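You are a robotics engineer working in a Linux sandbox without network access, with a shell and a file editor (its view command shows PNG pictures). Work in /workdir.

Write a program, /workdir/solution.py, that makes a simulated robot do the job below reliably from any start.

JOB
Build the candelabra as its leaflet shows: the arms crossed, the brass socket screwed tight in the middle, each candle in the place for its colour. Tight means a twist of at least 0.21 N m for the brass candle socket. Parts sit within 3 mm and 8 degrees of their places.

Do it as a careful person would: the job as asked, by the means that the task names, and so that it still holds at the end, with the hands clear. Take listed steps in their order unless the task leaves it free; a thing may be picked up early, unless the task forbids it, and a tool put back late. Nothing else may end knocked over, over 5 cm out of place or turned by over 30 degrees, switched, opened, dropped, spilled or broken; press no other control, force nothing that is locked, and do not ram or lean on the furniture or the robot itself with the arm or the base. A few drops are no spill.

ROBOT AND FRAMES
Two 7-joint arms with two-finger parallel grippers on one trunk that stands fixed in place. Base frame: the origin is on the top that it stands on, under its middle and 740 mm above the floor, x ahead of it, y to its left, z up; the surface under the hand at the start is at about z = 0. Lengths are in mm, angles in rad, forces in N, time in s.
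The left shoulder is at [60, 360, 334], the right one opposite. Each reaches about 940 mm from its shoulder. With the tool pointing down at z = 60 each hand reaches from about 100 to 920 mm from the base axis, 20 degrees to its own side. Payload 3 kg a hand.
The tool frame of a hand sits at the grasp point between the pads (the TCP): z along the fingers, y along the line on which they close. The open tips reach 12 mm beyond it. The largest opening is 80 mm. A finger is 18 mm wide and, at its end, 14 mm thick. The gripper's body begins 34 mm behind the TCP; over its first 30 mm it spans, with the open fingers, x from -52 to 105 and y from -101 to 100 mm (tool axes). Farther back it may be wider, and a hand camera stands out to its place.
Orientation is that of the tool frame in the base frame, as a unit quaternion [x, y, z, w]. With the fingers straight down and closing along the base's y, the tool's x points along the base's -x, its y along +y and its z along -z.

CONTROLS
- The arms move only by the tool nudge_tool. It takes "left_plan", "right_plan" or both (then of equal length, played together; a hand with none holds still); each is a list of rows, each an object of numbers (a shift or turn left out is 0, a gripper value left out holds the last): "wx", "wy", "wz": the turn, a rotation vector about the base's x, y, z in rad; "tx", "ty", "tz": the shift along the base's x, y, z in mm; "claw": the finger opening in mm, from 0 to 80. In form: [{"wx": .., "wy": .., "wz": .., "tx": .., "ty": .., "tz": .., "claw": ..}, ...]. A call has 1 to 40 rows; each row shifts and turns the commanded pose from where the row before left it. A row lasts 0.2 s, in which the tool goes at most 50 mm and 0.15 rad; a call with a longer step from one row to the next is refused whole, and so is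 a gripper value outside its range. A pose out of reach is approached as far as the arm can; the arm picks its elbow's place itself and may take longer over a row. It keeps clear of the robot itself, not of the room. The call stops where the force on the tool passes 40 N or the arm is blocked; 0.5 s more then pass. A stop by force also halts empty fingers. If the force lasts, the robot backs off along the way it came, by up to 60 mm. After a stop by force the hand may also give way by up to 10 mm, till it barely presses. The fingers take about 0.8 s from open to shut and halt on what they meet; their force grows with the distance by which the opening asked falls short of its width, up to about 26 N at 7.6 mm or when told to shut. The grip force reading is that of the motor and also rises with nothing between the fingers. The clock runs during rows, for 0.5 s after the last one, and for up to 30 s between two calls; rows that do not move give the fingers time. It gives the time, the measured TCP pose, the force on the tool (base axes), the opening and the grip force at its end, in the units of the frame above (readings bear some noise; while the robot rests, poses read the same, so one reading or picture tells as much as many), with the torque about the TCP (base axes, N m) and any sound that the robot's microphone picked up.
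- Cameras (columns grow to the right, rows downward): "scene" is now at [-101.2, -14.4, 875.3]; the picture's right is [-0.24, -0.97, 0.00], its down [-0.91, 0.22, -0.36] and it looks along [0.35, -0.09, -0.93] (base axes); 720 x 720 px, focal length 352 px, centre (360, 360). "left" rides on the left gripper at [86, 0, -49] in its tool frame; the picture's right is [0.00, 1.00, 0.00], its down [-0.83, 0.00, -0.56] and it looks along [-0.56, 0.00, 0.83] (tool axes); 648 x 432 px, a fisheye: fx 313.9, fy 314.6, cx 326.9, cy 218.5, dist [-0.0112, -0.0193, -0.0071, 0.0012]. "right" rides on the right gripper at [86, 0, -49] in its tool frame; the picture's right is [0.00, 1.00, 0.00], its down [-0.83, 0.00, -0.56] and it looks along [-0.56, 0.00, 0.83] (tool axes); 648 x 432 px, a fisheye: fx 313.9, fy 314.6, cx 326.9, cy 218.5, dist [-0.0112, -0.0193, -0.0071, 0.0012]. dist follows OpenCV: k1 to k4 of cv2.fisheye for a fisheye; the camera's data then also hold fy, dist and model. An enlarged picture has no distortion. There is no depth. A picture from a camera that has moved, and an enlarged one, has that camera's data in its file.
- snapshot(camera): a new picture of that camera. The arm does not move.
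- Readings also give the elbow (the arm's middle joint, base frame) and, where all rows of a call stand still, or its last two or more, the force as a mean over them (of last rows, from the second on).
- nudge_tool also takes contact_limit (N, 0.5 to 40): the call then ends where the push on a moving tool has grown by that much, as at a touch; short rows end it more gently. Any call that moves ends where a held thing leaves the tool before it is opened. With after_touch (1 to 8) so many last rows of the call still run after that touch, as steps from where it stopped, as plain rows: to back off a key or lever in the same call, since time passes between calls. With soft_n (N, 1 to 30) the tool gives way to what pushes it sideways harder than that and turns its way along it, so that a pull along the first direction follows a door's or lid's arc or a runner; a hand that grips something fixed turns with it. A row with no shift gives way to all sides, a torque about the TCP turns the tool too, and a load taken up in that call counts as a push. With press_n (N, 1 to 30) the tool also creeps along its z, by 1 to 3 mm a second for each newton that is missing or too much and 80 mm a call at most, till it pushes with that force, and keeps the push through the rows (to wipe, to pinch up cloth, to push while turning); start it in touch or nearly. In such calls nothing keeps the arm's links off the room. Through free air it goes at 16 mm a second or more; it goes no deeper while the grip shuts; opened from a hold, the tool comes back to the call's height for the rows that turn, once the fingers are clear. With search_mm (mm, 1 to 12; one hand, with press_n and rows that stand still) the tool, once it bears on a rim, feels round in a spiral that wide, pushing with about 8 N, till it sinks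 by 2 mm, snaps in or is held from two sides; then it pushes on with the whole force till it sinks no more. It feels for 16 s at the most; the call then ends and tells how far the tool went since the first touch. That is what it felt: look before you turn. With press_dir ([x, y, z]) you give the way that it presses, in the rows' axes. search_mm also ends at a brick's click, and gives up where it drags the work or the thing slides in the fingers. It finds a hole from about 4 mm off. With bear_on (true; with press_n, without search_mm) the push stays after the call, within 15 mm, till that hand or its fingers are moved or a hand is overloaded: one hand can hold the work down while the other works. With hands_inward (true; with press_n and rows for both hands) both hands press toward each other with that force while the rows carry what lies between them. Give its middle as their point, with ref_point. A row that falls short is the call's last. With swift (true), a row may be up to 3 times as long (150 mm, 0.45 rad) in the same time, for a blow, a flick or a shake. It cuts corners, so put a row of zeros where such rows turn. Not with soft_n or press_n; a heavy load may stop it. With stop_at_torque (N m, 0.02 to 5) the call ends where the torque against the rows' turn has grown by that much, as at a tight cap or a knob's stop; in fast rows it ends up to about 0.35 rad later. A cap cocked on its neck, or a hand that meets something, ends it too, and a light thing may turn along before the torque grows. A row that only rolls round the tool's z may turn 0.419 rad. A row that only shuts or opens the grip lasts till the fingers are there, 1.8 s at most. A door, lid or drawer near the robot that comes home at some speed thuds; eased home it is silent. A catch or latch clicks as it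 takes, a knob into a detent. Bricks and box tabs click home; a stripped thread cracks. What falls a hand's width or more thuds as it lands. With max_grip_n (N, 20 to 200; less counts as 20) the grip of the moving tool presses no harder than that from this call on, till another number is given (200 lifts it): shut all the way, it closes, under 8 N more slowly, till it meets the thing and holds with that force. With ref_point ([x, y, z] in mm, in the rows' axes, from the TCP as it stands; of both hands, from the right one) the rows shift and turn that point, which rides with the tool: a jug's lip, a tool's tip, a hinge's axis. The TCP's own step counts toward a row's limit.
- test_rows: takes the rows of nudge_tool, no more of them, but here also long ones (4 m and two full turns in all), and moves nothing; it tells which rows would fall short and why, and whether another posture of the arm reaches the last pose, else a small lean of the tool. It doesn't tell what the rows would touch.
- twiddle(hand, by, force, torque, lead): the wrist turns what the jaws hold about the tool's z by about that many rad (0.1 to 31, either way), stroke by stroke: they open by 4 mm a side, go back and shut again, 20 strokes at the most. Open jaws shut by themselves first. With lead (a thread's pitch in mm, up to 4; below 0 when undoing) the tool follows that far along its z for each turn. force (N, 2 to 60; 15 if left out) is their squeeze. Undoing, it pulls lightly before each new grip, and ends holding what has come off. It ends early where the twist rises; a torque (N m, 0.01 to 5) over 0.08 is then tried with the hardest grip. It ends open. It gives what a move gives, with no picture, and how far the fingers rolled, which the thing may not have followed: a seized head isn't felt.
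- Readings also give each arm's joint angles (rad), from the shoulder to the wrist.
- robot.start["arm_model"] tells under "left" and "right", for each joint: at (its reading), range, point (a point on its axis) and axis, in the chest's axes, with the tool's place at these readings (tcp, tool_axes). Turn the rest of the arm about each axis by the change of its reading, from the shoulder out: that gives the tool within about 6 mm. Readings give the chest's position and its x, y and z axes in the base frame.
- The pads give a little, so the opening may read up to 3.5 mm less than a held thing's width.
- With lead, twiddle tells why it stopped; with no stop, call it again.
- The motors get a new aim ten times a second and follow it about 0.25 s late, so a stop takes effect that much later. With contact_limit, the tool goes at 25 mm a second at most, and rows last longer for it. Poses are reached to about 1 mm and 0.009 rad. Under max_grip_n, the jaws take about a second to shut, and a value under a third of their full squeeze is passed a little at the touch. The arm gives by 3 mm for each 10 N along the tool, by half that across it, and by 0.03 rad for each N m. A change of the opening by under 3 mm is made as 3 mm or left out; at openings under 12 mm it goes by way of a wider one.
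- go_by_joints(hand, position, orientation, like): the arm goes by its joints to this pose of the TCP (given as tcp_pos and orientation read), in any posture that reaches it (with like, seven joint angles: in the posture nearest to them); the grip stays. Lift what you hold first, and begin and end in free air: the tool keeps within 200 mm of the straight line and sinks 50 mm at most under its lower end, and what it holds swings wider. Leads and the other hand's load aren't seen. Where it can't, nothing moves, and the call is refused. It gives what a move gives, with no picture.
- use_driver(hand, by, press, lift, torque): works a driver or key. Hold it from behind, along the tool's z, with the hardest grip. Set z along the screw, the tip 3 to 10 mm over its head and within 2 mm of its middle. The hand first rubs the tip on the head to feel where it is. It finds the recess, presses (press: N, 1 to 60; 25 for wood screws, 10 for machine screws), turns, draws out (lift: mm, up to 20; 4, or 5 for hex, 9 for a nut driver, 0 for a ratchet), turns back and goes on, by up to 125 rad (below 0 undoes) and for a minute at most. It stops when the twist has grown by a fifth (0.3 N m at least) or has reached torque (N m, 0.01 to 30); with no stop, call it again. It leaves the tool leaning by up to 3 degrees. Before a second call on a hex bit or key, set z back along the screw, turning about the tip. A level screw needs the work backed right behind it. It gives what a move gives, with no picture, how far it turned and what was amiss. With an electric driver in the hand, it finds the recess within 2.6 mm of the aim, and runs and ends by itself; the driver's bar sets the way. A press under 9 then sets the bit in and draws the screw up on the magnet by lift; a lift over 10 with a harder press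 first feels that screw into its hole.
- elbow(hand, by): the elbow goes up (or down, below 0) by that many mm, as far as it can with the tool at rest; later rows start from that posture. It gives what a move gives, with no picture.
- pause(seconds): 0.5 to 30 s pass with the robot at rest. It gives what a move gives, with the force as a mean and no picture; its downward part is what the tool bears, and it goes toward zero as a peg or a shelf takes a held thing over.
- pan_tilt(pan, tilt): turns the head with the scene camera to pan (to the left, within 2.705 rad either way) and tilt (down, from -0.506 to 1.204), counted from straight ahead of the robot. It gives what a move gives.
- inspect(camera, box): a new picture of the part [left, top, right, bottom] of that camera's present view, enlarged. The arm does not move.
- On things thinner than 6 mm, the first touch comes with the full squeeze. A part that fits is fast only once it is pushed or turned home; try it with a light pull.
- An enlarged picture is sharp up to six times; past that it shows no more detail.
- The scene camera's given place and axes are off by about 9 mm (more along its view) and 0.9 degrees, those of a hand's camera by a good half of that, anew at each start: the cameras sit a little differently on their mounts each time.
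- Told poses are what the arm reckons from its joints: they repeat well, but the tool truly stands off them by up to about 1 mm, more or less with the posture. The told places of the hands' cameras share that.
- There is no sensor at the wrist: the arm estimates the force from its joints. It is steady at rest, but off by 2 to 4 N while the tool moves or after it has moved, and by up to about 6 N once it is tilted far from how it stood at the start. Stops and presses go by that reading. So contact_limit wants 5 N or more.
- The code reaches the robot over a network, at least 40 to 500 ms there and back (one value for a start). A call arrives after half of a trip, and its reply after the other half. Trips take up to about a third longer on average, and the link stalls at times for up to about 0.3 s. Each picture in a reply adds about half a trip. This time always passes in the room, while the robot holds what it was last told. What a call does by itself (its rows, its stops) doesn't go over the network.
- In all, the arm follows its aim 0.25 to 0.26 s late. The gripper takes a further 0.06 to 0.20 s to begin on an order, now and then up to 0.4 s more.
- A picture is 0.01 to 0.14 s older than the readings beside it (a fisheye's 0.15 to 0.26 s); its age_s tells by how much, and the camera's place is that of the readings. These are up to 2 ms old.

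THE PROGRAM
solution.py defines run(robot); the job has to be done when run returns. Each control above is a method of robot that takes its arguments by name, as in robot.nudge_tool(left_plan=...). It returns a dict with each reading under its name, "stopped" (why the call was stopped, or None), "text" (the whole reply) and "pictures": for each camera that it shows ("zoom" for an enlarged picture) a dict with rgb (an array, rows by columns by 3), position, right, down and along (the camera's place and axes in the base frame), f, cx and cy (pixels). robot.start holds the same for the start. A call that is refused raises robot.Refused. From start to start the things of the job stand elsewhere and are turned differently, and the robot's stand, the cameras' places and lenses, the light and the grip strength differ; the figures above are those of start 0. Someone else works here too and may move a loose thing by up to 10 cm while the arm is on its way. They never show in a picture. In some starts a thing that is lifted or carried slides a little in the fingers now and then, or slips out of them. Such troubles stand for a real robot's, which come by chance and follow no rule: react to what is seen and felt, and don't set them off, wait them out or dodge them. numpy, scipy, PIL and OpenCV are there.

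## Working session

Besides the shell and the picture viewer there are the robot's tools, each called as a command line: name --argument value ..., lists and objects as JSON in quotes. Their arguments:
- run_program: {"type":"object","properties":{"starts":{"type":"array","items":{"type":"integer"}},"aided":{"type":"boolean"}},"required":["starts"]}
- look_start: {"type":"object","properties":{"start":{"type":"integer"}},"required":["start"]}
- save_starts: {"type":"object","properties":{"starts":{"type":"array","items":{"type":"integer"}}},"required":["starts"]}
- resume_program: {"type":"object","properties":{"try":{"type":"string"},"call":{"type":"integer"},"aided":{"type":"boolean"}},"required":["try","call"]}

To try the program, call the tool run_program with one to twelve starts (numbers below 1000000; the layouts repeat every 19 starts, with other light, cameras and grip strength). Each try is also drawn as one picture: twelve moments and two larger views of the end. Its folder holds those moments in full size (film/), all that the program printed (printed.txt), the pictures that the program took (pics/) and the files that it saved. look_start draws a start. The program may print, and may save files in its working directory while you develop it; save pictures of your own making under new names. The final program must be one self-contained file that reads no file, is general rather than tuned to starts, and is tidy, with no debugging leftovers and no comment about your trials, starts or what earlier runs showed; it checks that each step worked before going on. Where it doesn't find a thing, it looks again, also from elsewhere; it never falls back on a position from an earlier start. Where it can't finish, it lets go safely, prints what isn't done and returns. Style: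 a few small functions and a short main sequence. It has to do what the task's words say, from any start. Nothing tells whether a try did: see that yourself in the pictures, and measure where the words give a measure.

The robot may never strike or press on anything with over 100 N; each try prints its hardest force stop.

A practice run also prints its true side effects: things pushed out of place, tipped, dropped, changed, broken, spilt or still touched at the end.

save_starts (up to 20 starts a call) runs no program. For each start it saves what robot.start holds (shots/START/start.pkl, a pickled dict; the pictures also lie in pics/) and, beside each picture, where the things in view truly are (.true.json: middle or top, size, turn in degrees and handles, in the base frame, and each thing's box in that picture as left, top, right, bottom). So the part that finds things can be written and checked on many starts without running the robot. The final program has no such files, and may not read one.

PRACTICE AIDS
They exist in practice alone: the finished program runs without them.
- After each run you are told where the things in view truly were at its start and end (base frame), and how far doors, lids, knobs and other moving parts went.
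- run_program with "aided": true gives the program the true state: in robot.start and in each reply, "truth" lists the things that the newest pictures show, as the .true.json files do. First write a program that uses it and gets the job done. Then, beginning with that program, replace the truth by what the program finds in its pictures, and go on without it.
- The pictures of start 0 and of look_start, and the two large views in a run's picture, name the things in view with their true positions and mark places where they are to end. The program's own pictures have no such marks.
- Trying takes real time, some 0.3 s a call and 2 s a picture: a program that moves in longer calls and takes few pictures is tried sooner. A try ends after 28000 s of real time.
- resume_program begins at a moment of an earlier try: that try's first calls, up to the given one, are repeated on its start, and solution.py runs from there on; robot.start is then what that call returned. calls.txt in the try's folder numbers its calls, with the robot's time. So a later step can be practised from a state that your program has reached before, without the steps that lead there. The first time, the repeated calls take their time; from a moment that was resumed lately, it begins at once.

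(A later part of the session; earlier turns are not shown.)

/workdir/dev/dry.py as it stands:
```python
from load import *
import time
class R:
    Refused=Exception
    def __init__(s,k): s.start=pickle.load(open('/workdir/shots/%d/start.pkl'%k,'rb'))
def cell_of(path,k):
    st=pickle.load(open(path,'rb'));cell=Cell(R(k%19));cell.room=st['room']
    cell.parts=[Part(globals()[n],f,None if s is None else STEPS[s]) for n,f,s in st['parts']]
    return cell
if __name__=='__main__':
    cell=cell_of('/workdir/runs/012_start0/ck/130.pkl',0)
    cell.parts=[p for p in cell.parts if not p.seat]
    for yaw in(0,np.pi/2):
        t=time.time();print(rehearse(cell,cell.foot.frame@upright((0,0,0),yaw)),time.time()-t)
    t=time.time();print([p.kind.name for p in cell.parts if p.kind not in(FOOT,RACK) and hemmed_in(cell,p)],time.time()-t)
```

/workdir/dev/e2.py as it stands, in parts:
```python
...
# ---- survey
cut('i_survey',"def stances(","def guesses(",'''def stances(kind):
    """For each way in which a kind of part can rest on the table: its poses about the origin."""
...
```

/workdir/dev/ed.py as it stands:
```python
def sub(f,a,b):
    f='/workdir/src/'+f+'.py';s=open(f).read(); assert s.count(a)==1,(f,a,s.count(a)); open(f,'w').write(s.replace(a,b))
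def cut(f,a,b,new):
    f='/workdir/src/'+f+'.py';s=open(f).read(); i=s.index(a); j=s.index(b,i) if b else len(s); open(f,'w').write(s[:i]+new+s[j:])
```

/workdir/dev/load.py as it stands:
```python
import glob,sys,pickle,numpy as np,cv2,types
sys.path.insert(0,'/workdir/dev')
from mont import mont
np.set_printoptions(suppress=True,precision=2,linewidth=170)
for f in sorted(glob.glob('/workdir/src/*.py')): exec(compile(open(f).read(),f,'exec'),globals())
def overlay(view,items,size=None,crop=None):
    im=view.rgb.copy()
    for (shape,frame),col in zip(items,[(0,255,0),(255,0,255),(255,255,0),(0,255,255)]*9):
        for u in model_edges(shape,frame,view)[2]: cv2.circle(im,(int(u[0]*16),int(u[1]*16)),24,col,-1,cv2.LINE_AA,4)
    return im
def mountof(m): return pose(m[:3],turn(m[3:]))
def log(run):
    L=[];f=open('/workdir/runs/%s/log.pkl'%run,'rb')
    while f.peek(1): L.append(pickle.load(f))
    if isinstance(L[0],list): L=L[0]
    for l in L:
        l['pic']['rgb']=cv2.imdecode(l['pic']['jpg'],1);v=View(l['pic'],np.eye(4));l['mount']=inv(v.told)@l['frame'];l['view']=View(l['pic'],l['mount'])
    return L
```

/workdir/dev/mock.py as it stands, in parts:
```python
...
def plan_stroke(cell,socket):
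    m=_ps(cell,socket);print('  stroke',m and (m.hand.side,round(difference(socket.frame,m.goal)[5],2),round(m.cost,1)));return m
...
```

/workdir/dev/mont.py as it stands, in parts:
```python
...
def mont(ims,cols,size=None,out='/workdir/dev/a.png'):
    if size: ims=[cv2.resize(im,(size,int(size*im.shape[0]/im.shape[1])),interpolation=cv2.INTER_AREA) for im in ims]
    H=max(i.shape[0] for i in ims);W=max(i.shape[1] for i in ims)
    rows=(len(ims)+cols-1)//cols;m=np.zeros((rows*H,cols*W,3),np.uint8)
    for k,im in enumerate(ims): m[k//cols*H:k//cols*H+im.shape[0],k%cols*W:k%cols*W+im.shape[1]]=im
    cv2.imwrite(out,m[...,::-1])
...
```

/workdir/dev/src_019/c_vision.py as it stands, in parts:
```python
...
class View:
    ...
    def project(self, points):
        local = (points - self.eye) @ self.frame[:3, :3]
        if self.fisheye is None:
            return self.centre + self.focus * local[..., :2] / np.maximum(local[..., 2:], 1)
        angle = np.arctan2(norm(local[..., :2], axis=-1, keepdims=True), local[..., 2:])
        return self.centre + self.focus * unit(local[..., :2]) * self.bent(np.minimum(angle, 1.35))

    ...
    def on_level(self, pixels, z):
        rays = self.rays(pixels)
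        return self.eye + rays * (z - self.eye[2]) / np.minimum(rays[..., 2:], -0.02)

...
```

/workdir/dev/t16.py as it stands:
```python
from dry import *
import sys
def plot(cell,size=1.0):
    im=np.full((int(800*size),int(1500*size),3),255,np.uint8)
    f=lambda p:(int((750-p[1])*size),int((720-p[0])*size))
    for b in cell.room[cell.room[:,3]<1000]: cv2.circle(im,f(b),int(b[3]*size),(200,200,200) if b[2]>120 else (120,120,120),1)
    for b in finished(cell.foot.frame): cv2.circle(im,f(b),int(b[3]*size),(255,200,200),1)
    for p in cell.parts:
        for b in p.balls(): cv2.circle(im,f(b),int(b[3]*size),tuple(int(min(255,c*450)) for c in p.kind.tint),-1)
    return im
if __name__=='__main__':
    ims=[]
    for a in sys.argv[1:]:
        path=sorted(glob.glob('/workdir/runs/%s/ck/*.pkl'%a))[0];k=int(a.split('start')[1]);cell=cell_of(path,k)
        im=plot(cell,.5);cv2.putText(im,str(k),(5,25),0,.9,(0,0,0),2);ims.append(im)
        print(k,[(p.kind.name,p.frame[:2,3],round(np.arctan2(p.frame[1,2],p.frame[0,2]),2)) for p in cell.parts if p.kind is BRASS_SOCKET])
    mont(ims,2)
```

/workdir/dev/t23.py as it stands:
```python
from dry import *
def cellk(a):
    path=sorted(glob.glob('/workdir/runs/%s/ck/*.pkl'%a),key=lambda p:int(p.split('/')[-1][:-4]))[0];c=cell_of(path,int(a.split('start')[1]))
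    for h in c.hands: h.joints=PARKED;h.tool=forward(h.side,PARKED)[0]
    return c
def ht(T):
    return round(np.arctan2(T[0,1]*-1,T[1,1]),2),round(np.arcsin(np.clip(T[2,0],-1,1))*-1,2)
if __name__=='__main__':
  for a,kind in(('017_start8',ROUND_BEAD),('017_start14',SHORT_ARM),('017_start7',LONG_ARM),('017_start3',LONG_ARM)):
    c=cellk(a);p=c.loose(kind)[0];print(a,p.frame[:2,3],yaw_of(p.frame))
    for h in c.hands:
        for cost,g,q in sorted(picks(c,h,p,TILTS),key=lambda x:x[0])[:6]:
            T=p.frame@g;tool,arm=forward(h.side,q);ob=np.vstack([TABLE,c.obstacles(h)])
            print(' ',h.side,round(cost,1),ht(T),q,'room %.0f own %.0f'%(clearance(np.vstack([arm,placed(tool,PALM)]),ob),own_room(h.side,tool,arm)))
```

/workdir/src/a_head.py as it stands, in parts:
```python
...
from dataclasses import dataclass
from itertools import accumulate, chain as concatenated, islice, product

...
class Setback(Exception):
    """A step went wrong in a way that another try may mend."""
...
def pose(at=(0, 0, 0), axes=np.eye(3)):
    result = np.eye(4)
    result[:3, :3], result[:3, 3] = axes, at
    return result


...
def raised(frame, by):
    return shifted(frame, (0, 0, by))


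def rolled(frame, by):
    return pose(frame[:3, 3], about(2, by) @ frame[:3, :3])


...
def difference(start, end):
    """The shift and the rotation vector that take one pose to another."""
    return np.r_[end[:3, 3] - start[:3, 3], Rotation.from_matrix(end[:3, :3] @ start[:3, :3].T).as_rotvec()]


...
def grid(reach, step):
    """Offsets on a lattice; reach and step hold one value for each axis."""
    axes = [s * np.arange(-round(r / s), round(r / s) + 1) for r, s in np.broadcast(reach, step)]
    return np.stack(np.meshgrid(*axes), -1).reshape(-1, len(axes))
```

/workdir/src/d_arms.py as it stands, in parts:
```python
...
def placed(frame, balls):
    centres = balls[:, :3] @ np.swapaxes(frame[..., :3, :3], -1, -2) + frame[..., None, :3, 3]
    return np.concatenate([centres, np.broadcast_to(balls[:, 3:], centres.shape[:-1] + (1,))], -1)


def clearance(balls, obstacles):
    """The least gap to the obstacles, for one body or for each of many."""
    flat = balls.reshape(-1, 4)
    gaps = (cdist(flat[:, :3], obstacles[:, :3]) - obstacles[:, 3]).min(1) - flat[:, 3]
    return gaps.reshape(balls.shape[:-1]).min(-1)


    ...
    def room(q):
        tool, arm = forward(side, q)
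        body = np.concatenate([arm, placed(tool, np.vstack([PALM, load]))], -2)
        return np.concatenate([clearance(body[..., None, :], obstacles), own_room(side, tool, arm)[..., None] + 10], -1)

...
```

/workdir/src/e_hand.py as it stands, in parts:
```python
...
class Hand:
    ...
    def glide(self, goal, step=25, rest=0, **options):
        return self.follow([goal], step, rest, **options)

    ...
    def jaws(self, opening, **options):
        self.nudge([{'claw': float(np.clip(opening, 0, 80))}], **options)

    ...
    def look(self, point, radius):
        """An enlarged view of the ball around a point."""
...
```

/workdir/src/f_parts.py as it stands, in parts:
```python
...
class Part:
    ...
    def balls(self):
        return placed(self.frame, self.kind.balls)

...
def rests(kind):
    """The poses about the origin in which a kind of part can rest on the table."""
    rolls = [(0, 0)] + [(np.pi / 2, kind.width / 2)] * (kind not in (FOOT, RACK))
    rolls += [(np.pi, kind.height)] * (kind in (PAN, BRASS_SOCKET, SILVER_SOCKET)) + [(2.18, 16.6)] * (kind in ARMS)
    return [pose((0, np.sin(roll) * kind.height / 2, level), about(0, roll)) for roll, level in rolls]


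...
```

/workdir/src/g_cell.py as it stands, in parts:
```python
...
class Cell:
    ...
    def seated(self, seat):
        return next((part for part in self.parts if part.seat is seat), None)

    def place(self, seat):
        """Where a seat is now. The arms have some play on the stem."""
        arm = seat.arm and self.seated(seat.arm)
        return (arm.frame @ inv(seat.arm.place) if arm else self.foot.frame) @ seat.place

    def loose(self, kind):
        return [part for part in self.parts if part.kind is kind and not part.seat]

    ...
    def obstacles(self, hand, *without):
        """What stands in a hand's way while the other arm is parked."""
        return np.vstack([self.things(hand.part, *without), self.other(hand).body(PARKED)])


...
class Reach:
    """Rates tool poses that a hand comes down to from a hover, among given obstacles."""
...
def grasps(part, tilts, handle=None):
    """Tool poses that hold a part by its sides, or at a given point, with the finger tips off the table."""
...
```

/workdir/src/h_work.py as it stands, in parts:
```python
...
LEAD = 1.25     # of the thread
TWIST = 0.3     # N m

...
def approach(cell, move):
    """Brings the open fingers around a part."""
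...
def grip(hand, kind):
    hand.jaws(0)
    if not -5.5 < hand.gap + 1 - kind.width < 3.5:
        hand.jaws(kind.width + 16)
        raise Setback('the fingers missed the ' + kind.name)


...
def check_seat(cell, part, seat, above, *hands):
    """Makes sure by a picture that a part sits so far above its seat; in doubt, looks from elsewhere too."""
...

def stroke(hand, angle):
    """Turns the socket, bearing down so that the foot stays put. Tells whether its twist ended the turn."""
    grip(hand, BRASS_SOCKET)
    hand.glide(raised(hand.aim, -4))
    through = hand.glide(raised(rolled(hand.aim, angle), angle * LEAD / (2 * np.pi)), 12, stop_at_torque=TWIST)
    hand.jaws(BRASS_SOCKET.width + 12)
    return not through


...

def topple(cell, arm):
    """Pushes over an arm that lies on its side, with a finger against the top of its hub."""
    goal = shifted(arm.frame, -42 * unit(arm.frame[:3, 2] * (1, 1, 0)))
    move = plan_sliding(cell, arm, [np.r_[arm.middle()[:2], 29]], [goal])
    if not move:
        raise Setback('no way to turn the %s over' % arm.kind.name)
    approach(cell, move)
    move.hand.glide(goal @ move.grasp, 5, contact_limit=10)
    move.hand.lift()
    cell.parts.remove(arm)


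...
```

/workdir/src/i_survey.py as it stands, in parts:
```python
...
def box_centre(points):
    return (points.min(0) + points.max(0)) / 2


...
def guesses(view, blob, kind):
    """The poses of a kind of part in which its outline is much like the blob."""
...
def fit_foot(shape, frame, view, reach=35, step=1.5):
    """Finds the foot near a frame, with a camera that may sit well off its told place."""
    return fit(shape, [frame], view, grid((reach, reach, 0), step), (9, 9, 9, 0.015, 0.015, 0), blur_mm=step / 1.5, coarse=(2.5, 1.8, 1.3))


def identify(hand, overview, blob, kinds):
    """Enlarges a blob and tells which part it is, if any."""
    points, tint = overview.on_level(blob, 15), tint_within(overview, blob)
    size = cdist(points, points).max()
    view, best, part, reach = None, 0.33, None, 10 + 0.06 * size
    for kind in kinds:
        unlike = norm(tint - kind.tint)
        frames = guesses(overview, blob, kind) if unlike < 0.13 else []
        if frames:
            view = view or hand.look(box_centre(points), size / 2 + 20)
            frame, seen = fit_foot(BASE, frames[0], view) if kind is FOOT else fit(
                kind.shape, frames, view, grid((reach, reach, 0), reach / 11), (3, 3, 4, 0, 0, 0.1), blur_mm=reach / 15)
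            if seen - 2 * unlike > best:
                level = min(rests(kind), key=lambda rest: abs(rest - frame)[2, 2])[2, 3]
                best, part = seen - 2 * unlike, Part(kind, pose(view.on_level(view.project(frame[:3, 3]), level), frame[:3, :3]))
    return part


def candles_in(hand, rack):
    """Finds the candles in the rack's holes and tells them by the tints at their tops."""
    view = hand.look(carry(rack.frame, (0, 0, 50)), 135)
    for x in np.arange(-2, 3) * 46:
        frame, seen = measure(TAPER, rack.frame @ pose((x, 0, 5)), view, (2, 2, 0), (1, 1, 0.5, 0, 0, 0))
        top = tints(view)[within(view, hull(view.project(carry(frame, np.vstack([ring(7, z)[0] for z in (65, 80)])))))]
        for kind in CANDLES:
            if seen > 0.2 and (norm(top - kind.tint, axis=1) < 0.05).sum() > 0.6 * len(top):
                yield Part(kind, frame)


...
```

```bash
cd /workdir/dev; python - <<'E'
from ed import *
cut('h_work',"def stroke(","def topple(",'''def bear_on(hand):
    """Grips the socket and bears down on it, so that the foot stays put."""
    grip(hand, BRASS_SOCKET)
    hand.glide(raised(hand.aim, -4))


def stroke(hand, angle):
    """Turns the socket by an angle. Tells whether it went the whole way."""
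    bear_on(hand)
    through = hand.glide(raised(rolled(hand.aim, angle), angle * LEAD / (2 * np.pi)), 12, stop_at_torque=TWIST)
    hand.jaws(BRASS_SOCKET.width + 12)
    return through


def tighten(hand):
    """Turns the socket in small steps till it resists. Gives its twist: the drop in torque as the fingers open."""
    bear_on(hand)
    slack = hand.torque[2]
    for _ in range(14):
        hand.glide(rolled(hand.aim, -0.05))
        if hand.torque[2] - slack > TWIST + 0.04:
            break
    strained = hand.torque[2]
    hand.jaws(BRASS_SOCKET.width + 12)
    return strained - hand.torque[2]


def screw(cell, seat):
    """Screws the socket down till it is measured to be tight."""
    socket = cell.seated(seat)
    move = plan_stroke(cell, socket)
    if not move:
        raise Setback('no way to turn the brass socket')
    hand, angle = move.hand, difference(socket.frame, move.goal)[5]
    approach(cell, move)
    start, turned = raised(hand.aim, (cell.place(seat) - socket.frame)[2, 3] + 3), 0
    while turned < 45:
        hand.glide(start)
        turned -= angle
        if not stroke(hand, angle) or turned > 30:
            hand.glide(start)
            if tighten(hand) > TWIST:
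                hand.glide(raised(hand.aim, 40), 15, rest=2)
                return check_seat(cell, socket, seat, 0, hand)
    raise Setback('the brass socket does not get tight')


''')
sub('h_work',"TWIST = 0.3     # N m","TWIST = 0.26    # N m")
E
./w 021_start46 470 512 165; ./w 021_start46 606 616; ./w 021_start46 690 700
```

```text
470 l claw=46.0 -> [238.3 -11.8 198.0] F [-0.3 0.4 -1.9] gap 45.5 0.1 
471 go_by l [238.35 -11.43 206.9] -> [238.3 -11.6 207.2] F [0.7 1.6 -1.2] gap 45.5 0.0 q [1.13 -0.2 -0.01 2.66 0. 0.69 1.64] 
473 fit locate BRASS_SOCKET [238.7 -10.98 127.7] yaw -0.391 moved [0.35 0.45 -0.2] seen 0.81
474 l by=[0.35 0.45 -28.2] -> [238.9 -11.1 178.8] F [-2.7 0.0 0.5] gap 45.5 0.0 
475 l cl=10 by=[0. 0. -22.] -> [238.5 -11.2 156.1] F [1.2 2.3 1.8] gap 45.5 0.0 
476 l by=[0. 0. -1.8] -> [238.8 -11.2 154.7] F [0.9 2.5 -1.3] gap 45.5 0.1 
477 l claw=0.0 -> [238.7 -11.1 154.8] F [0.1 2.9 -0.5] gap 28.5 24.2 
478 l by=[0. 0. -4.] -> [238.7 -11.1 154.8] F [-1.6 6.5 10.1] gap 28.5 25.1 
479 l stop_at_torque=0.3 by=[0. 0. -0.57 0. 0. -2.88] -> [238.7 -11.0 154.7] F [1.0 1.2 1.0] gap 28.5 24.9 STOPPED row 6: the torque grew by the amount asked; the co
480 l claw=42.0 -> [238.7 -11.0 154.6] F [1.4 0.8 0.1] gap 41.5 0.0 
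481 l by=[0. 0.02 0.2 -0. -0. 0.39] -> [238.7 -11.0 154.5] F [-0.2 0.9 -2.0] gap 41.5 0.1 
482 l claw=0.0 -> [238.6 -11.2 155.4] F [0.4 -0.4 -1.0] gap 29.8 24.5 
483 l by=[0. 0. -4.] -> [238.7 -11.2 155.4] F [-1.4 3.4 8.5] gap 29.8 24.8 
484 l stop_at_torque=0.3 by=[0. 0. -0.57 0. 0. -2.88] -> [238.6 -11.1 155.3] F [0.4 1.6 0.3] gap 29.8 25.2 STOPPED row 8: the torque grew by the amount asked; the co
485 l claw=42.0 -> [238.6 -11.1 155.2] F [0.1 1.9 -0.3] gap 41.8 0.1 
486 l by=[0. 0. 40.] -> [238.4 -10.8 194.8] F [0.6 -0.5 -1.7] gap 41.8 0.0 
487 fit sighted BRASS_SOCKET [238.46 -11.18 127.62] yaw -0.391 lean 0.001 moved [0.11 0.25 4.72] seen 0.77
489 go_by l [238.35 -11.43 211.7] -> [238.4 -11.4 211.9] F [1.6 2.0 -2.1] gap 41.8 0.1 q [1.19 -0.21 -0.06 2.66 -0.02 0.69 0.81] 
491 fit sighted BRASS_SOCKET [238.44 -11.16 127.49] yaw -0.391 moved [0.09 0.27 4.59] seen 0.74
493 go_by l [238.35 -11.43 211.7] -> [238.1 -11.4 211.4] F [-0.2 -1.1 -1.7] gap 41.8 0.0 q [1.14 -0.21 -0.02 2.66 -0.01 0.69 -0.79] 
495 fit sighted BRASS_SOCKET [238.39 -11.18 127.47] yaw -0.391 lean 0.002 moved [0.04 0.26 4.57] seen 0.69
495 PRINT Setback: the brass socket is not in its place
495 RECOVER 
495 CHECKPOINT 495 recover
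497 go_by l [217.88 32.54 369.52] -> [217.7 32.4 370.0] F [0.3 1.2 -3.3] gap 41.8 0.0 q [1.06 -0.36 0.05 2.31 0.01 1.55 -0.02] 
499 fit fit_foot peg [238.49 -11.01 -0.07] yaw -0.391 lean 0.004 moved [0.14 0.42 -0.07] seen 0.36
501 go_by l [238.49 -11.01 211.7] -> [238.6 -10.9 211.6] F [-1.3 0.2 0.7] gap 41.8 0.1 q [0.94 -0.21 0.18 2.65 0.06 0.71 0.75] 
503 fit orient_arm LONG_ARM [238.25 -11.92 63.81] yaw -0.383 moved [-0.24 -0.91 -0.09] seen 0.48
504 fit orient_arm SHORT_ARM [238.03 -11.59 98.6] yaw 1.172 moved [-0.46 -0.58 -0.3] seen 0.53
504 SCREW 
505 go_by l [568.0 315.74 378.88] -> [568.0 316.0 379.2] F [0.6 -1.5 1.3] gap 41.8 0.1 q [-0. -0.36 0.09 2.5 0.04 0.5 0.37] 
506 go_by l [370.72 794.5 584.69] -> [370.4 794.6 585.4] F [1.0 0.9 -0.8] gap 41.8 0.0 q [-0.93 -0.5 -0.02 2.35 -0. 0.3 -0.] 
511 go_by r [559.91 -322.79 375.12] -> [559.8 -322.6 375.4] F [0.4 -0.4 0.1] gap 45.5 0.0 q [0.1 -0.38 -0.02 2.54 -0.02 0.49 -0.75] 
512 go_by r [238.84 -10.56 206.7] -> [238.5 -11.0 206.8] F [0.7 -0.8 0.6] gap 45.5 0.0 q [1.11 -0.26 -0.02 2.72 -0.02 0.68 -1.51] 
609 TAKE left drip pan cost 3.6 at [136.18 -199.15] -> [146.51 27.22 72.9]
610 l claw=62.0 -> [329.7 -49.1 134.6] F [0.3 -1.1 -1.0] gap 62.0 0.1 
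611 go_by l [280.18 -199.15 172.0] -> [280.1 -199.4 172.2] F [-0.7 1.4 -2.1] gap 62.0 0.1 q [1.09 0.36 0.12 2.02 -0.06 0.76 -0.59] 
612 go left {'position': [136.18 -199.15 64.0]} REFUSED it found no way there; nothing moved
613 l by=[-144. 0. -108.] -> [160.0 -201.8 80.8] F [-0.1 1.9 0.6] gap 62.0 0.1 left hand out of reach approached as far as the arm can: row 7 (row 7: the arm would meet t
613 PRINT Setback: the left arm did not get through
613 RECOVER 
613 CHECKPOINT 613 recover
615 go_by l [218.31 32.78 369.52] -> [218.4 32.5 370.1] F [1.6 1.5 -1.4] gap 62.0 0.0 q [1.06 -0.37 0.06 2.31 0.02 1.54 -0.02] 
690 r by=[68.41 -68.64 34.21 -0.3 -0.07 -0.01] -> [223.6 -590.5 93.5] F [-1.1 -0.1 0.3] gap 45.0 24.7 
691 go right {'position': [268.07 -616.09 136.04]} REFUSED it found no way there; nothing moved
692 r by=[44.07 -25.64 42.77 -0.1 -0.03 -0.06] -> [267.9 -616.0 135.5] F [0.5 -0.4 -0.6] gap 45.0 25.0 
693 go right {'position': [299.41 -521.88 166.77]} REFUSED it found no way there; nothing moved
694 go right {'position': [290.61 -593.65 159.66]} REFUSED it found no way there; nothing moved
695 r by=[22.54 22.44 23.62 0.11 0.02 -0.02] -> [290.1 -593.4 160.2] F [-0.4 -1.4 0.8] gap 45.0 24.9 
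696 go right {'position': [299.41 -521.88 166.77]} REFUSED it found no way there; nothing moved
697 r by=[8.8 71.77 7.11 0.3 0.06 0.1] -> [297.7 -532.6 165.5] F [1.2 -0.9 0.6] gap 45.0 25.1 right hand out of reach approached as far as the arm can: row 4 (row 4: join
697 PRINT Setback: the right arm did not get through
697 RECOVER 
697 CHECKPOINT 697 recover
699 go right {'position': [385.49 -532.82 231.38]} REFUSED it found no way there; nothing moved
700 go right {'position': [476.82 -553.59 211.17]} REFUSED it found no way there; nothing moved
```

```bash
cd /workdir/dev; grep -c REFUSED ../runs/021*/log.txt | sed 's/.*start//; s/.log.txt//' | tr '\n' ' '; grep -h "^ 613\|^ 697" ../runs/021_start46/log.txt | grep -o "out of reach.*" | cut -c1-400; ./w 021_start46 672 690 200;  ./w 021_start46 698 722 200
```

```text
38:5 39:9 40:11 41:4 42:4 43:13 44:3 45:7 46:26 47:12 48:1 49:4 out of reach, approached as far as the arm can: row 7 (row 7: the arm would meet the other arm; short by 7.0 mm and 0.0 rad)
out of reach, approached as far as the arm can: row 4 (row 4: joint 5, 6 at its end (1 is at the shoulder); short by 10.0 mm and 0.052 rad)
672 go_by l [235.65 28.02 199.5] -> [235.6 27.6 199.3] F [-2.7 1.6 -0.6] gap 58.0 0.0 q [1.11 -0.29 -0.03 2.77 -0.01 0.66 0.69] 
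673 go_by l [552.94 326.93 369.52] -> [552.7 327.1 369.2] F [2.4 0.4 0.1] gap 58.0 0.0 q [0.07 -0.4 0. 2.56 0. 0.48 0.34] 
674 go_by l [370.72 794.5 584.69] -> [370.3 794.5 584.7] F [2.1 1.7 -0.1] gap 58.0 0.1 q [-0.93 -0.5 -0.02 2.35 -0.03 0.3 0.02] 
678 TAKE right drip pan cost 4.2 at [155.49 -521.41] -> [266.94 51.56 107.9]
679 r claw=62.0 -> [370.6 -794.6 584.1] F [0.6 0.6 2.5] gap 61.8 0.1 
680 go_by r [155.49 -521.41 64.0] -> [155.2 -521.5 64.5] F [0.3 -1.1 0.3] gap 61.8 0.1 q [-0.5 0.15 -0.81 2.9 -2.46 -0.18 -0.14] 
682 fit locate PAN [155.59 -521.81 0.06] moved [0.1 -0.4 0.06] seen 0.79
683 r by=[0.1 -0.4 -27.94] -> [155.4 -521.7 35.8] F [-0.5 -1.1 1.1] gap 61.8 0.1 
684 r cl=10 by=[0. 0. -22.] -> [155.6 -521.7 13.7] F [-0.3 -0.5 1.5] gap 61.8 0.2 
685 r claw=0.0 -> [155.7 -521.8 13.6] F [-0.2 -0.6 1.8] gap 45.0 24.4 
686 r by=[0. 0. 45.] -> [155.7 -522.3 59.0] F [-1.3 -1.0 0.4] gap 45.0 24.7 
687 go right {'position': [299.41 -521.88 166.77]} REFUSED it found no way there; nothing moved
688 go right {'position': [268.07 -616.09 136.04]} REFUSED it found no way there; nothing moved
689 go right {'position': [224.0 -590.45 93.27]} REFUSED it found no way there; nothing moved
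690 r by=[68.41 -68.64 34.21 -0.3 -0.07 -0.01] -> [223.6 -590.5 93.5] F [-1.1 -0.1 0.3] gap 45.0 24.7 
699 go right {'position': [385.49 -532.82 231.38]} REFUSED it found no way there; nothing moved
700 go right {'position': [476.82 -553.59 211.17]} REFUSED it found no way there; nothing moved
701 go_by r [422.13 -518.68 171.2] -> [421.6 -519.0 171.5] F [0.0 0.5 0.0] gap 45.0 25.3 q [0.75 -0.05 -1.41 2.58 -2.38 -0.18 0.43] 
702 go_by r [476.82 -553.59 211.17] -> [476.8 -553.2 210.8] F [-0.3 1.0 0.3] gap 45.0 24.7 q [0.62 -0.25 -1.24 2.63 -1.85 0.18 -0.1] 
703 go_by r [385.49 -532.82 231.38] -> [385.5 -532.9 231.8] F [1.6 -0.6 -0.3] gap 45.0 24.6 q [0.48 -0.71 -1.01 2.74 -0.79 0.97 -1.18] 
704 go_by r [216.82 -53.67 369.87] -> [216.7 -53.8 369.9] F [0.9 -0.9 0.6] gap 45.0 24.6 q [1.64 -0.48 -0.47 2.36 -0.16 1.57 0.18] 
706 fit fit_foot peg [238.43 -8.98 -1.04] yaw -0.412 lean 0.003 moved [-0.42 1.39 -1.04] seen 0.38
708 go_by r [238.43 -8.98 206.9] -> [238.6 -9.7 207.1] F [-0.4 -0.7 0.3] gap 45.0 25.1 q [1.66 -0.3 -0.59 2.71 -0.27 0.7 -0.6] 
710 fit orient_arm LONG_ARM [238.84 -9.69 63.75] yaw -0.399 moved [0.41 -0.71 -0.15] seen 0.54
711 fit orient_arm SHORT_ARM [238.62 -9.46 98.76] yaw 1.146 moved [0.19 -0.48 -0.14] seen 0.54
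711 FILL 9 drip pan
713 TAKE right drip pan cost 1.0 at [155.59 -521.81] -> [266.48 52.97 107.9]
714 go_by r [266.58 53.02 212.44] -> [267.3 52.9 212.1] F [0.4 -2.4 0.4] gap 45.0 24.6 q [1.23 -0.07 -0.12 2.5 -0.02 0.71 -0.55] 
716 fit measure_peg peg [266.97 52.15 99.08] yaw 1.146 moved [0.5 -0.81 0.18] seen 0.56
717 r by=[0.5 -0.81 -47.] -> [267.2 51.7 165.0] F [-0.3 0.4 1.1] gap 45.0 24.9 
718 fit measure_hold PAN [266.89 52.27 151.24] yaw 0.364 lean 0.002 moved [-0.66 -0.6 -0.54] seen 0.77
719 refine measure_peg peg [266.92 52.15 99.08] yaw 1.146 moved [-0.05 -0.01 0.] seen 0.47
720 r by=[0.6 0.6 -20.28] -> [267.2 52.2 145.4] F [-0.6 -0.4 1.7] gap 45.0 25.0 
721 r cl=9 by=[0. 0. -22.5] -> [267.0 52.5 123.1] F [-0.2 -0.4 1.1] gap 45.0 25.3 
722 r claw=58.0 -> [267.1 52.6 123.1] F [-0.1 -0.4 1.6] gap 58.0 0.0 
```

```bash
cd /workdir/dev; grep -v "go_by\|REFUSED\|blob\|candles_in\|fit_foot\|orient\|CHECKP\|RECOVER\|FILL" ../runs/021_start48/log.txt | awk '$1>=140' | sed 's/ T \[[^]]*\]//; s/  */ /g; s/\[ /[/g; s/ \]/]/g; s/contact_limit/cl/; s/rows=[0-9]* //; s/ -\?0\. -\?0\. -\?0\.\]/]/; s/by=\[0 0 0 0 0 0\] //; s/^ \?\([0-9]*\) [0-9.]*|/\1/; s/nudge //; s/ yaw -\?0.000//; s/ lean 0.000//; s/,//g' | cut -c1-140 | head -70
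```

```text
140 l cl=8 by=[0. 0. -13.] -> [270.1 -139.6 109.1] F [-0.5 -0.2 -5.9] gap 9.0 31.1 
141 l claw=21.0 -> [270.3 -140.0 108.5] F [1.5 -0.3 0.7] gap 21.1 0.0 
142 l by=[0. 0. 51.] -> [270.4 -139.8 158.9] F [-1.7 1.1 -0.9] gap 21.1 0.1 
146 rehearse [270.22 -139.73 0.] yaw -0.275 1.61
146 rehearse [270.22 -139.73 0.] yaw 1.296 2.33
146 SET_ASIDE drip pan [387.42 -585.96 9.] lean 3.142
152 TAKE right drip pan cost 6.6 at [387.42 -585.96] -> [330. -360. 44.]
153 r claw=62.0 -> [370.4 -794.3 584.9] F [-0.1 -2.2 -0.3] gap 62.0 0.1 
156 fit locate PAN pic 156 [385.51 -571.69 8.94] lean 3.142 moved [-1.9 14.27 -0.06] seen 0.24
156 PRINT Setback: the drip pan is not where it was
169 SET_ASIDE drip pan [92.89 -466.29 0.]
170 oracle no r [-262.44 -247.38 -352.47 0.83 -0.39 1.3]
171 oracle no r [-262.1 -247.24 -352.47 0.91 -0.28 1.54]
172 oracle no r [-262.81 -247.43 -352.47 0.76 -0.48 1.06]
173 oracle no r [-261.64 -248.03 -352.81 0.18 0.58 -1.45]
177 TAKE right drip pan cost 10.9 at [92.89 -466.29] -> [330. -340. 0.]
181 fit locate PAN pic 181 [92.17 -465.33 0.56] moved [-0.72 0.96 0.56] seen 0.82
182 r by=[-0.72 0.96 -27.44] -> [93.2 -468.0 46.2] F [-0.9 -0.1 -0.9] gap 62.0 0.1 right hand out of reach approached as far as the arm can:
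182 PRINT Setback: the fingers did not get around the drip pan
183 r by=[0. 0. 20.11] -> [92.3 -467.3 65.7] F [-1.3 -0.1 -1.3] gap 62.0 0.2 
198 SET_ASIDE drip pan [406.26 -173.22 0.] yaw 0.001
202 TAKE right drip pan cost 1.4 at [406.26 -173.22] -> [390. -380. 0.]
205 fit locate PAN pic 205 [406.71 -174.64 0.38] yaw 0.001 moved [0.45 -1.42 0.38] seen 0.71
206 r by=[0.45 -1.42 -27.62] -> [407.6 -173.6 38.0] F [-0.9 -0.4 1.0] gap 62.0 0.0 
207 r cl=10 by=[0. 0. -22.] -> [407.0 -174.1 16.4] F [-0.9 0.5 2.1] gap 62.0 0.0 
208 r claw=0.0 -> [407.0 -174.2 16.4] F [-1.0 0.5 2.1] gap 44.3 30.6 
209 r by=[0. 0. 45.] -> [406.8 -174.0 61.0] F [-0.3 0.8 -1.2] gap 44.3 30.1 
212 r by=[0. 0. -38.] -> [390.6 -380.4 27.5] F [-0.1 0.8 -0.2] gap 44.3 30.7 
213 r cl=8 by=[0. 0. -13.] -> [390.5 -380.4 16.4] F [-0.4 0.5 1.4] gap 44.3 30.8 STOPPED stopped in row 6 (right hand): contact 
214 r claw=58.0 -> [390.5 -380.3 16.3] F [-0.4 0.6 1.1] gap 58.3 0.1 
215 r by=[0. 0. 49.25] -> [390.4 -380.5 65.0] F [-0.5 0.4 -0.7] gap 58.3 0.2 
215 SET_ASIDE drip pan [380.79 -287.73 23.] yaw 2.381 lean 1.571
220 TAKE left drip pan cost 3.1 at [380.79 -287.73] -> [546.9 296.74 23.]
221 l claw=62.0 -> [370.7 793.8 584.2] F [-1.3 0.7 1.7] gap 61.7 0.1 
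226 fit locate PAN pic 226 [392.53 -274.57 23.01] yaw 2.486 lean 1.571 moved [11.74 13.16 0.01] seen 0.15
226 PRINT Setback: the drip pan is not where it was
287 SET_ASIDE drip pan [387.18 -585.98 9.] lean 3.142
291 TAKE right drip pan cost 9.9 at [387.18 -585.98] -> [330. 400. 44.]
292 r claw=62.0 -> [398.2 -248.9 369.5] F [0.2 -0.3 1.2] gap 62.3 0.1 
295 fit locate PAN pic 295 [383.9 -577.38 9.04] lean 3.142 moved [-3.27 8.6 0.04] seen 0.30
295 PRINT Setback: the drip pan is not where it was
358 SET_ASIDE drip pan [387.2 -585.77 9.] lean 3.142
360 TAKE right drip pan cost 13.0 at [387.2 -585.77] -> [330. 400. 44.]
363 fit locate PAN pic 363 [384.01 -577.22 9.05] lean 3.142 moved [-3.18 8.55 0.05] seen 0.29
363 PRINT Setback: the drip pan is not where it was
404 SET_ASIDE drip pan [392.36 -382.27 9.] lean 3.142
408 TAKE right drip pan cost 7.9 at [392.36 -382.27] -> [330. -340. 44.]
411 fit locate PAN pic 411 [391.61 -368.01 9.05] lean 3.142 moved [-0.75 14.26 0.05] seen 0.29
411 PRINT Setback: the drip pan is not where it was
423 SET_ASIDE drip pan [389.05 -278.59 9.] lean 3.142
423 DRAG drip pan
433 fit locate PAN pic 433 [389.94 -285.5 9.19] lean 3.142 moved [0.9 -6.91 0.19] seen 0.40
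433 PRINT Setback: the drip pan is not where it was
459 SET_ASIDE drip pan [92.18 -466.2 0.]
460 oracle no r [-263.16 -247.29 -352.47 0.83 -0.39 1.3]
461 oracle no r [-262.81 -247.15 -352.47 0.91 -0.28 1.54]
462 oracle no r [-263.53 -247.34 -352.47 0.76 -0.48 1.06]
466 TAKE right drip pan cost 13.6 at [92.18 -466.2] -> [190. 80. 0.]
469 fit locate PAN pic 469 [91.99 -465.23 0.6] moved [-0.19 0.97 0.6] seen 0.83
470 r by=[-0.19 0.97 -27.4] -> [92.7 -467.6 45.3] F [0.4 0.3 0.3] gap 62.3 0.1 right hand out of reach approached as far as the arm can: row
470 PRINT Setback: the fingers did not get around the drip pan
471 r by=[0. 0. 21.01] -> [92.5 -467.0 65.8] F [-0.4 -0.3 -1.8] gap 62.3 0.1 
544 SET_ASIDE drip pan [148.38 -44.59 9.] lean 3.142
550 TAKE left drip pan cost 12.8 at [148.38 -44.59] -> [190. 80. 44.]
556 fit locate PAN pic 556 [146.53 -40.24 9.13] lean 3.142 moved [-1.85 4.35 0.13] seen 0.42
557 l by=[-1.85 4.35 -27.87] -> [146.3 -42.2 39.1] F [-0.8 -1.3 0.8] gap 61.7 0.0 
558 l cl=10 by=[0. 0. -22.] -> [146.3 -41.8 16.5] F [1.1 0.8 2.1] gap 61.7 0.0 
559 l claw=0.0 -> [146.4 -41.8 16.7] F [1.2 0.8 2.2] gap 45.0 31.0 
560 l by=[0. 0. 45.] -> [146.2 -41.6 61.9] F [-2.3 0.1 1.9] gap 45.0 30.8 
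565 l by=[0. 0. -38.] -> [192.0 87.5 55.6] F [-0.8 -2.7 -6.3] gap 45.0 30.4 
```

```bash
cd /workdir/dev; f(){ awk -v a=$2 -v b=$3 '$1>=a && $1<=b' ../runs/$1/log.txt | grep -v "REFUSED\|candles_in\|fit_foot\|orient\|CHECKP\|RECOVER\|FILL\|go_by\|None" | sed 's/ T \[[^]]*\]//; s/  */ /g; s/\[ /[/g; s/ \]/]/g; s/contact_limit/cl/; s/rows=[0-9]* //; s/ -\?0\. -\?0\. -\?0\.\]/]/; s/by=\[0 0 0 0 0 0\] //; s/^ \?\([0-9]*\) [0-9.]*|/\1/; s/nudge //; s/ yaw -\?0.000//; s/ lean 0.000//; s/,//g' | cut -c1-130; }; f 021_start38 108 160; echo; f 021_start40 108 200 | head -44; echo; f 021_start43 130 175 | tail -12; grep -h "drip pan.*lean [13]" ../runs/021*/log.txt | grep -c blob;  grep -h "blob.*drip pan" ../runs/021*/log.txt | wc -l; grep -h "blob.*lean [1-3]" ../runs/021*/log.txt | grep -o "('[a-z ]*'.*lean ..." | sed 's/,.*lean//' | sort | uniq -c
```

```text
108 INJECT flip
108 SET_ASIDE drip pan [286.1 -589.57 23.] yaw -0.042 lean 1.571
114 TAKE right drip pan cost 4.5 at [286.1 -589.57] -> [290. 80. 14.]
115 r claw=62.0 -> [370.6 -794.2 584.7] F [-1.3 -0.3 -1.3] gap 62.0 0.1 
120 fit locate PAN pic 120 [273.16 -576.64 22.84] yaw -0.043 lean 1.571 moved [-13.31 3.94 -0.16] seen 0.07
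120 PRINT Setback: the drip pan is not where it was
134 blob [284.71 -593.87] [0.34 0.33 0.33] ('drip pan' '[286.6 -580.66 23.] yaw -0.031 lean 1.571' '0.74')
134 rehearse [365.46 -227.82 0.] yaw 0.304 1.13
134 rehearse [365.46 -227.82 0.] yaw 1.875 1.06
134 SET_ASIDE drip pan [204.05 -335.21 0.]
140 TAKE left drip pan cost 4.3 at [204.05 -335.21] -> [210. 80. 0.]
141 l claw=62.0 -> [370.6 794.7 584.1] F [-0.8 0.3 -1.9] gap 62.0 0.1 
149 l by=[-57.7 -49.22 -42.06 -0.24 0.14 -0.39] -> [205.7 -334.7 116.8] F [0.8 -0.2 1.2] gap 62.0 0.1 
151 l by=[-0. 0. -50.] -> [205.8 -334.2 66.9] F [-0.7 1.1 2.2] gap 62.0 0.1 
153 fit locate PAN pic 153 [203.99 -334.99 0.25] moved [-0.06 0.21 0.25] seen 0.71
154 l by=[-0.06 0.21 -27.75] -> [206.0 -334.4 38.8] F [0.9 0.2 2.0] gap 62.0 0.0 
155 l cl=10 by=[0. 0. -22.] -> [206.5 -334.0 16.8] F [1.7 0.5 1.3] gap 62.0 0.1 
156 l claw=0.0 -> [206.5 -334.0 17.0] F [1.7 0.7 1.5] gap 44.6 27.8 
157 l by=[0. 0. 45.] -> [205.2 -334.8 61.2] F [-0.1 0.0 -0.5] gap 44.6 28.0 
159 l by=[0. 0. -38.] -> [211.4 79.7 28.1] F [0.3 -0.5 1.8] gap 44.6 27.7 
160 l cl=8 by=[0. 0. -13.] -> [211.8 79.9 17.0] F [2.0 -0.4 2.2] gap 44.6 28.2 STOPPED stopped in row 6 (left hand): contact 

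108 INJECT flip
108 SET_ASIDE drip pan [154.83 -91.66 9.] lean 3.142
114 TAKE right drip pan cost 7.2 at [154.83 -91.66] -> [370. -220. 44.]
115 r claw=62.0 -> [370.6 -794.6 584.7] F [-1.9 1.3 -0.6] gap 61.9 0.1 
119 fit locate PAN pic 119 [155.02 -91.02 -0.21] moved [0.19 0.64 -0.21] seen 0.66
120 r by=[0.19 0.64 -28.21] -> [155.8 -92.0 38.0] F [-0.3 1.7 0.3] gap 61.9 0.1 
121 r cl=10 by=[0. 0. -22.] -> [154.9 -92.0 16.6] F [-0.3 1.0 1.3] gap 61.9 0.0 
122 r claw=0.0 -> [154.9 -92.1 16.6] F [-0.3 0.8 1.7] gap 44.8 29.4 
123 r by=[0. 0. 45.] -> [154.9 -93.0 60.9] F [-0.2 1.6 -0.9] gap 44.8 28.8 
126 r by=[0. 0. -38.] -> [374.0 -213.4 55.5] F [-0.7 1.2 0.8] gap 44.6 28.7 
127 r cl=8 by=[0. 0. -13.] -> [373.6 -213.3 42.2] F [-1.7 0.0 0.5] gap 44.6 28.4 
128 r claw=58.0 -> [373.6 -213.3 42.3] F [-1.7 1.1 1.7] gap 57.8 0.2 
129 r by=[0. 0. 51.] -> [373.5 -213.2 93.3] F [-1.9 1.2 0.2] gap 57.8 0.1 
133 blob [357.69 -262.74] [0.33 0.33 0.33] ('drip pan' '[359.9 -261.1 0.]' '0.63')
133 INJECT done
133 rehearse [360.68 15.22 0.] yaw 0.258 0.94
133 rehearse [360.68 15.22 0.] yaw 1.829 1.06
133 SET_ASIDE brass collar [177.61 452.24 0.]
139 TAKE left brass collar cost 5.0 at [177.61 452.24] -> [550. 400. 0.]
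140 l claw=40.0 -> [370.8 794.8 585.0] F [1.7 -3.6 2.3] gap 40.1 0.1 
144 fit locate COLLAR pic 144 [178.23 451.45 0.03] moved [0.62 -0.79 0.03] seen 0.70
145 l by=[0.62 -0.79 -27.97] -> [178.4 452.3 37.8] F [0.8 -0.4 0.2] gap 40.1 0.1 
146 l cl=10 by=[0. 0. -22.] -> [178.4 451.6 15.3] F [-0.7 -0.9 -0.3] gap 40.1 0.1 
147 l claw=0.0 -> [178.4 451.6 15.6] F [-0.8 -0.9 0.0] gap 21.7 29.1 
148 l by=[0. 0. 45.] -> [178.0 452.2 60.8] F [1.4 -1.4 -1.9] gap 21.7 29.7 
155 l by=[0. 0. -38.] -> [549.4 400.1 27.4] F [0.5 -2.8 -0.9] gap 21.7 29.0 
156 l cl=8 by=[0. 0. -13.] -> [549.3 400.1 15.4] F [-0.2 -1.7 0.3] gap 21.7 28.9 STOPPED stopped in row 6 (left hand): contact 
157 l claw=36.0 -> [549.3 400.0 15.3] F [0.0 -1.8 -0.1] gap 35.7 0.1 
158 l by=[0. 0. 50.25] -> [549.2 399.9 66.0] F [0.1 -2.2 -1.2] gap 35.7 0.0 
158 SET_ASIDE drip pan [372.69 -369.84 9.] lean 3.142
163 TAKE right drip pan cost 7.3 at [372.69 -369.84] -> [410. -180. 44.]
164 r claw=62.0 -> [370.7 -794.5 584.3] F [-1.0 0.7 1.4] gap 61.8 0.1 
167 fit locate PAN pic 167 [371.83 -365.87 9.29] lean 3.142 moved [-0.86 3.97 0.29] seen 0.40
167 PRINT Setback: the drip pan is not where it was
179 blob [369.05 -366.89] [0.33 0.33 0.33] ('drip pan' '[372.53 -369.95 9.] lean 3.142' '0.71')
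179 SET_ASIDE drip pan [372.53 -369.95 9.] lean 3.142
181 TAKE right drip pan cost 9.8 at [372.53 -369.95] -> [410. -180. 44.]
184 fit locate PAN pic 184 [371.83 -365.89 9.29] lean 3.142 moved [-0.71 4.06 0.29] seen 0.39
184 PRINT Setback: the drip pan is not where it was
197 blob [372.5 -368.49] [0.34 0.33 0.33] ('drip pan' '[371.76 -368.23 0.]' '0.73')
197 SET_ASIDE drip pan [371.76 -368.23 0.]

142 l by=[0. 0. 45.] -> [222.2 -63.6 61.9] F [1.5 2.2 -0.7] gap 44.1 20.7 
147 l by=[0. 0. -38.] -> [197.9 -78.1 55.4] F [1.0 -0.1 0.5] gap 44.1 20.9 
148 l cl=8 by=[0. 0. -13.] -> [198.0 -78.3 42.1] F [1.2 0.3 0.5] gap 44.1 21.0 
149 l claw=58.0 -> [198.0 -78.3 42.2] F [1.3 0.3 0.9] gap 58.1 0.1 
150 l by=[0. 0. 51.] -> [197.5 -78.6 93.7] F [3.4 -2.2 1.8] gap 58.1 0.0 
168 blob [154.42 -107.59] [0.34 0.33 0.32] ('drip pan' '[152.94 -104.05 0.]' '0.80')
168 INJECT done
168 rehearse [310.64 -222.89 0.] yaw -0.067 2.16
168 rehearse [310.64 -222.89 0.] yaw 1.504 1.27
168 SET_ASIDE drip pan [337.18 -338.68 0.]
172 TAKE right drip pan cost 2.4 at [337.18 -338.68] -> [250. 100. 0.]
173 r claw=62.0 -> [356.8 -219.6 369.0] F [0.1 -0.5 1.6] gap 62.0 0.1 
26
105
     17 ('brass socket' 1.5
      1 ('cream candle' 1.5
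      7 ('drip pan' 1.5
     19 ('drip pan' 3.1
      2 ('silver socket' 1.5
```

```bash
cd /workdir/dev; python - <<'E'
from ed import *
sub('f_parts',"(kind not in (FOOT, RACK))","(kind not in (FOOT, RACK, PAN))")
cut('i_survey',"        frames = guesses(overview, blob, kind) if","def candles_in",'''        for inverted, frames in groupby(guesses(overview, blob, kind) if unlike < 0.13 else [], lambda frame: frame[2, 2] < -0.9):
            view = view or hand.look(box_centre(points), size / 2 + 20)
            frame, seen = fit_foot(BASE, next(frames), view) if kind is FOOT else fit(
                kind.shape, list(frames), view, grid((reach, reach, 0), reach / 11), (3, 3, 4, 0, 0, 0.1), blur_mm=reach / 15)
            if seen - 2 * unlike - 0.2 * inverted > best:
                level = min(rests(kind), key=lambda rest: abs(rest - frame)[2, 2])[2, 3]
                best = seen - 2 * unlike - 0.2 * inverted
                part = Part(kind, pose(view.on_level(view.project(frame[:3, 3]), level), frame[:3, :3]))
    return part


''')
sub('a_head',"chain as concatenated, islice,","chain as concatenated, groupby, islice,")
E
cat t17.py | head -30; ls ../runs/021_start49/ck; ./s 021_start49 100 330; grep "blob.*brass socket" ../runs/021_start49/log.txt | head -3
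```

```text
from dry import *
from t16 import plot
ims=[]
for a in sys.argv[1:]:
    path=sorted(glob.glob('/workdir/runs/%s/ck/*.pkl'%a),key=lambda p:int(p.split('/')[-1][:-4]))[0];k=int(a.split('start')[1]);cell=cell_of(path,k)
    im=plot(cell,.55);cv2.putText(im,str(k),(5,25),0,.9,(0,0,0),2);ims.append(im)
mont(ims,2)
108.pkl
137.pkl
314.pkl
324.pkl
333.pkl
342.pkl
411.pkl
420.pkl
429.pkl
438.pkl
487.pkl
514.pkl
523.pkl
108 rehearse [273 -44 0] yaw -0.075 1.57
108 rehearse [273 -44 0] yaw 1.496 1.24
114 TAKE right long arm 1 at [219 331] -> [550 100 0]
137 !! no way to move the brass socket
145 FILL 0 long bead
166 TAKE left long bead 0 at [447 0] -> [273 -44 80]
185 FILL 1 long arm
189 TAKE left long arm 0 at [549 101] -> [273 -44 90]
206 nudge l press_n=8 search_mm=3 rows=2 by=[0 0 0 0 0 0] -> [273.1, -45.6, 126] F [1.3, 1.3, -
215 nudge l press_n=8 search_mm=3 rows=2 by=[0 0 0 0 0 0] -> [273.3, -44.7, 101] F [-0.6, 0.7, 
218 FILL 2 round bead
222 TAKE left round bead 0 at [555 372] -> [274 -45 86]
241 FILL 3 short arm
245 TAKE left short arm 3 at [139 26] -> [273 -44 98]
268 FILL 4 brass collar
272 TAKE left brass collar 1 at [522 254] -> [273 -44 107]
290 FILL 5 drip pan
294 TAKE left drip pan 0 at [338 -211] -> [273 -45 119]
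314 FILL 6 brass socket
314 !! no way to move the brass socket
324 FILL 6 brass socket
324 !! no way to move the brass socket
 107  127.5|    blob [584.02 261.54] [0.43 0.37 0.2 ] ('brass socket', '[585.32 282.45  15.  ] yaw -0.156 lean 1.571', '0.49')
 393  530.2|    blob [579.8  263.11] [0.42 0.37 0.22] ('brass socket', '[586.32 283.51  15.  ] yaw -0.156 lean 1.571', '0.40')
 478  638.9|    blob [583.52 258.89] [0.44 0.37 0.19] ('brass socket', '[586.25 281.68  15.  ] yaw -0.155 lean 1.571', '0.59')
```

```bash
cd /workdir/dev; cat dry.py | head -30; cat > t33.py <<'E'
from t23 import *
from t16 import plot
c=cellk('021_start49');p=c.loose(BRASS_SOCKET)[0];print(p.frame,c.room[c.room[:,3].argmax()][0]-FAR)
mont([plot(c,.7)],1)
for h in c.hands:
    ob=c.obstacles(h,p);reach=Reach(c,h,ob,46,HOVER,np.vstack([TABLE,p.balls()]))
    for T in grasps(p,TILTS):
        way=np.array([raised(T,z) for z in np.linspace(0,50,4)]);B=placed(way,reach.body)
        d=cdist(B.reshape(-1,4)[:,:3],ob[:,:3])-ob[:,3]-B.reshape(-1,4)[:,3:];i,j=np.unravel_index(d.argmin(),d.shape)
        print(h.side,ht(T),round(d.min()),i%len(reach.body),ob[j].round(),round(clearance(placed(T,PALM),reach.touched)),reach(T)[0])
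    break
E
python t33.py
```

```text
from load import *
import time
class R:
    Refused=Exception
    def __init__(s,k): s.start=pickle.load(open('/workdir/shots/%d/start.pkl'%k,'rb'))
def cell_of(path,k):
    st=pickle.load(open(path,'rb'));cell=Cell(R(k%19));cell.room=st['room']
    cell.parts=[Part(globals()[n],f,None if s is None else STEPS[s]) for n,f,s in st['parts']]
    return cell
if __name__=='__main__':
    cell=cell_of('/workdir/runs/012_start0/ck/130.pkl',0)
    cell.parts=[p for p in cell.parts if not p.seat]
    for yaw in(0,np.pi/2):
        t=time.time();print(rehearse(cell,cell.foot.frame@upright((0,0,0),yaw)),time.time()-t)
    t=time.time();print([p.kind.name for p in cell.parts if p.kind not in(FOOT,RACK) and hemmed_in(cell,p)],time.time()-t)
[[  0.99   0.    -0.16 585.32]
 [ -0.16   0.    -0.99 282.45]
 [  0.     1.     0.    15.  ]
 [  0.     0.     0.     1.  ]] 677.8443477712572
right (np.float64(-1.73), np.float64(-0.0)) -8 19 [10000678.        0.        0. 10000000.] 20 inf
right (np.float64(-1.73), np.float64(0.25)) -12 19 [10000678.        0.        0. 10000000.] 18 inf
right (np.float64(-1.73), np.float64(0.5)) -15 19 [10000678.        0.        0. 10000000.] 9 inf
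right (np.float64(-1.73), np.float64(0.6)) -16 19 [10000678.        0.        0. 10000000.] -3 inf
right (np.float64(-1.73), np.float64(-0.25)) -5 19 [10000678.        0.        0. 10000000.] 19 inf
right (np.float64(-1.73), np.float64(-0.5)) -2 12 [10000678.        0.        0. 10000000.] 19 inf
right (np.float64(-1.73), np.float64(-0.7)) -1 12 [10000678.        0.        0. 10000000.] 18 inf
right (np.float64(-1.73), np.float64(-0.9)) 0 12 [10000678.        0.        0. 10000000.] 6 inf
right (np.float64(-1.73), np.float64(-1.05)) 1 12 [10000678.        0.        0. 10000000.] -5 inf
right (np.float64(1.41), np.float64(-0.0)) -8 13 [10000678.        0.        0. 10000000.] 20 inf
right (np.float64(1.41), np.float64(0.25)) -5 13 [10000678.        0.        0. 10000000.] 19 inf
right (np.float64(1.41), np.float64(0.5)) -2 0 [10000678.        0.        0. 10000000.] 9 inf
right (np.float64(1.41), np.float64(0.6)) -2 0 [10000678.        0.        0. 10000000.] -3 inf
right (np.float64(1.41), np.float64(-0.25)) -12 13 [10000678.        0.        0. 10000000.] 18 inf
right (np.float64(1.41), np.float64(-0.5)) -15 13 [10000678.        0.        0. 10000000.] 14 inf
right (np.float64(1.41), np.float64(-0.7)) -17 13 [10000678.        0.        0. 10000000.] 11 inf
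right (np.float64(1.41), np.float64(-0.9)) -19 13 [10000678.        0.        0. 10000000.] 6 inf
right (np.float64(1.41), np.float64(-1.05)) -20 13 [10000678.        0.        0. 10000000.] -5 inf
```

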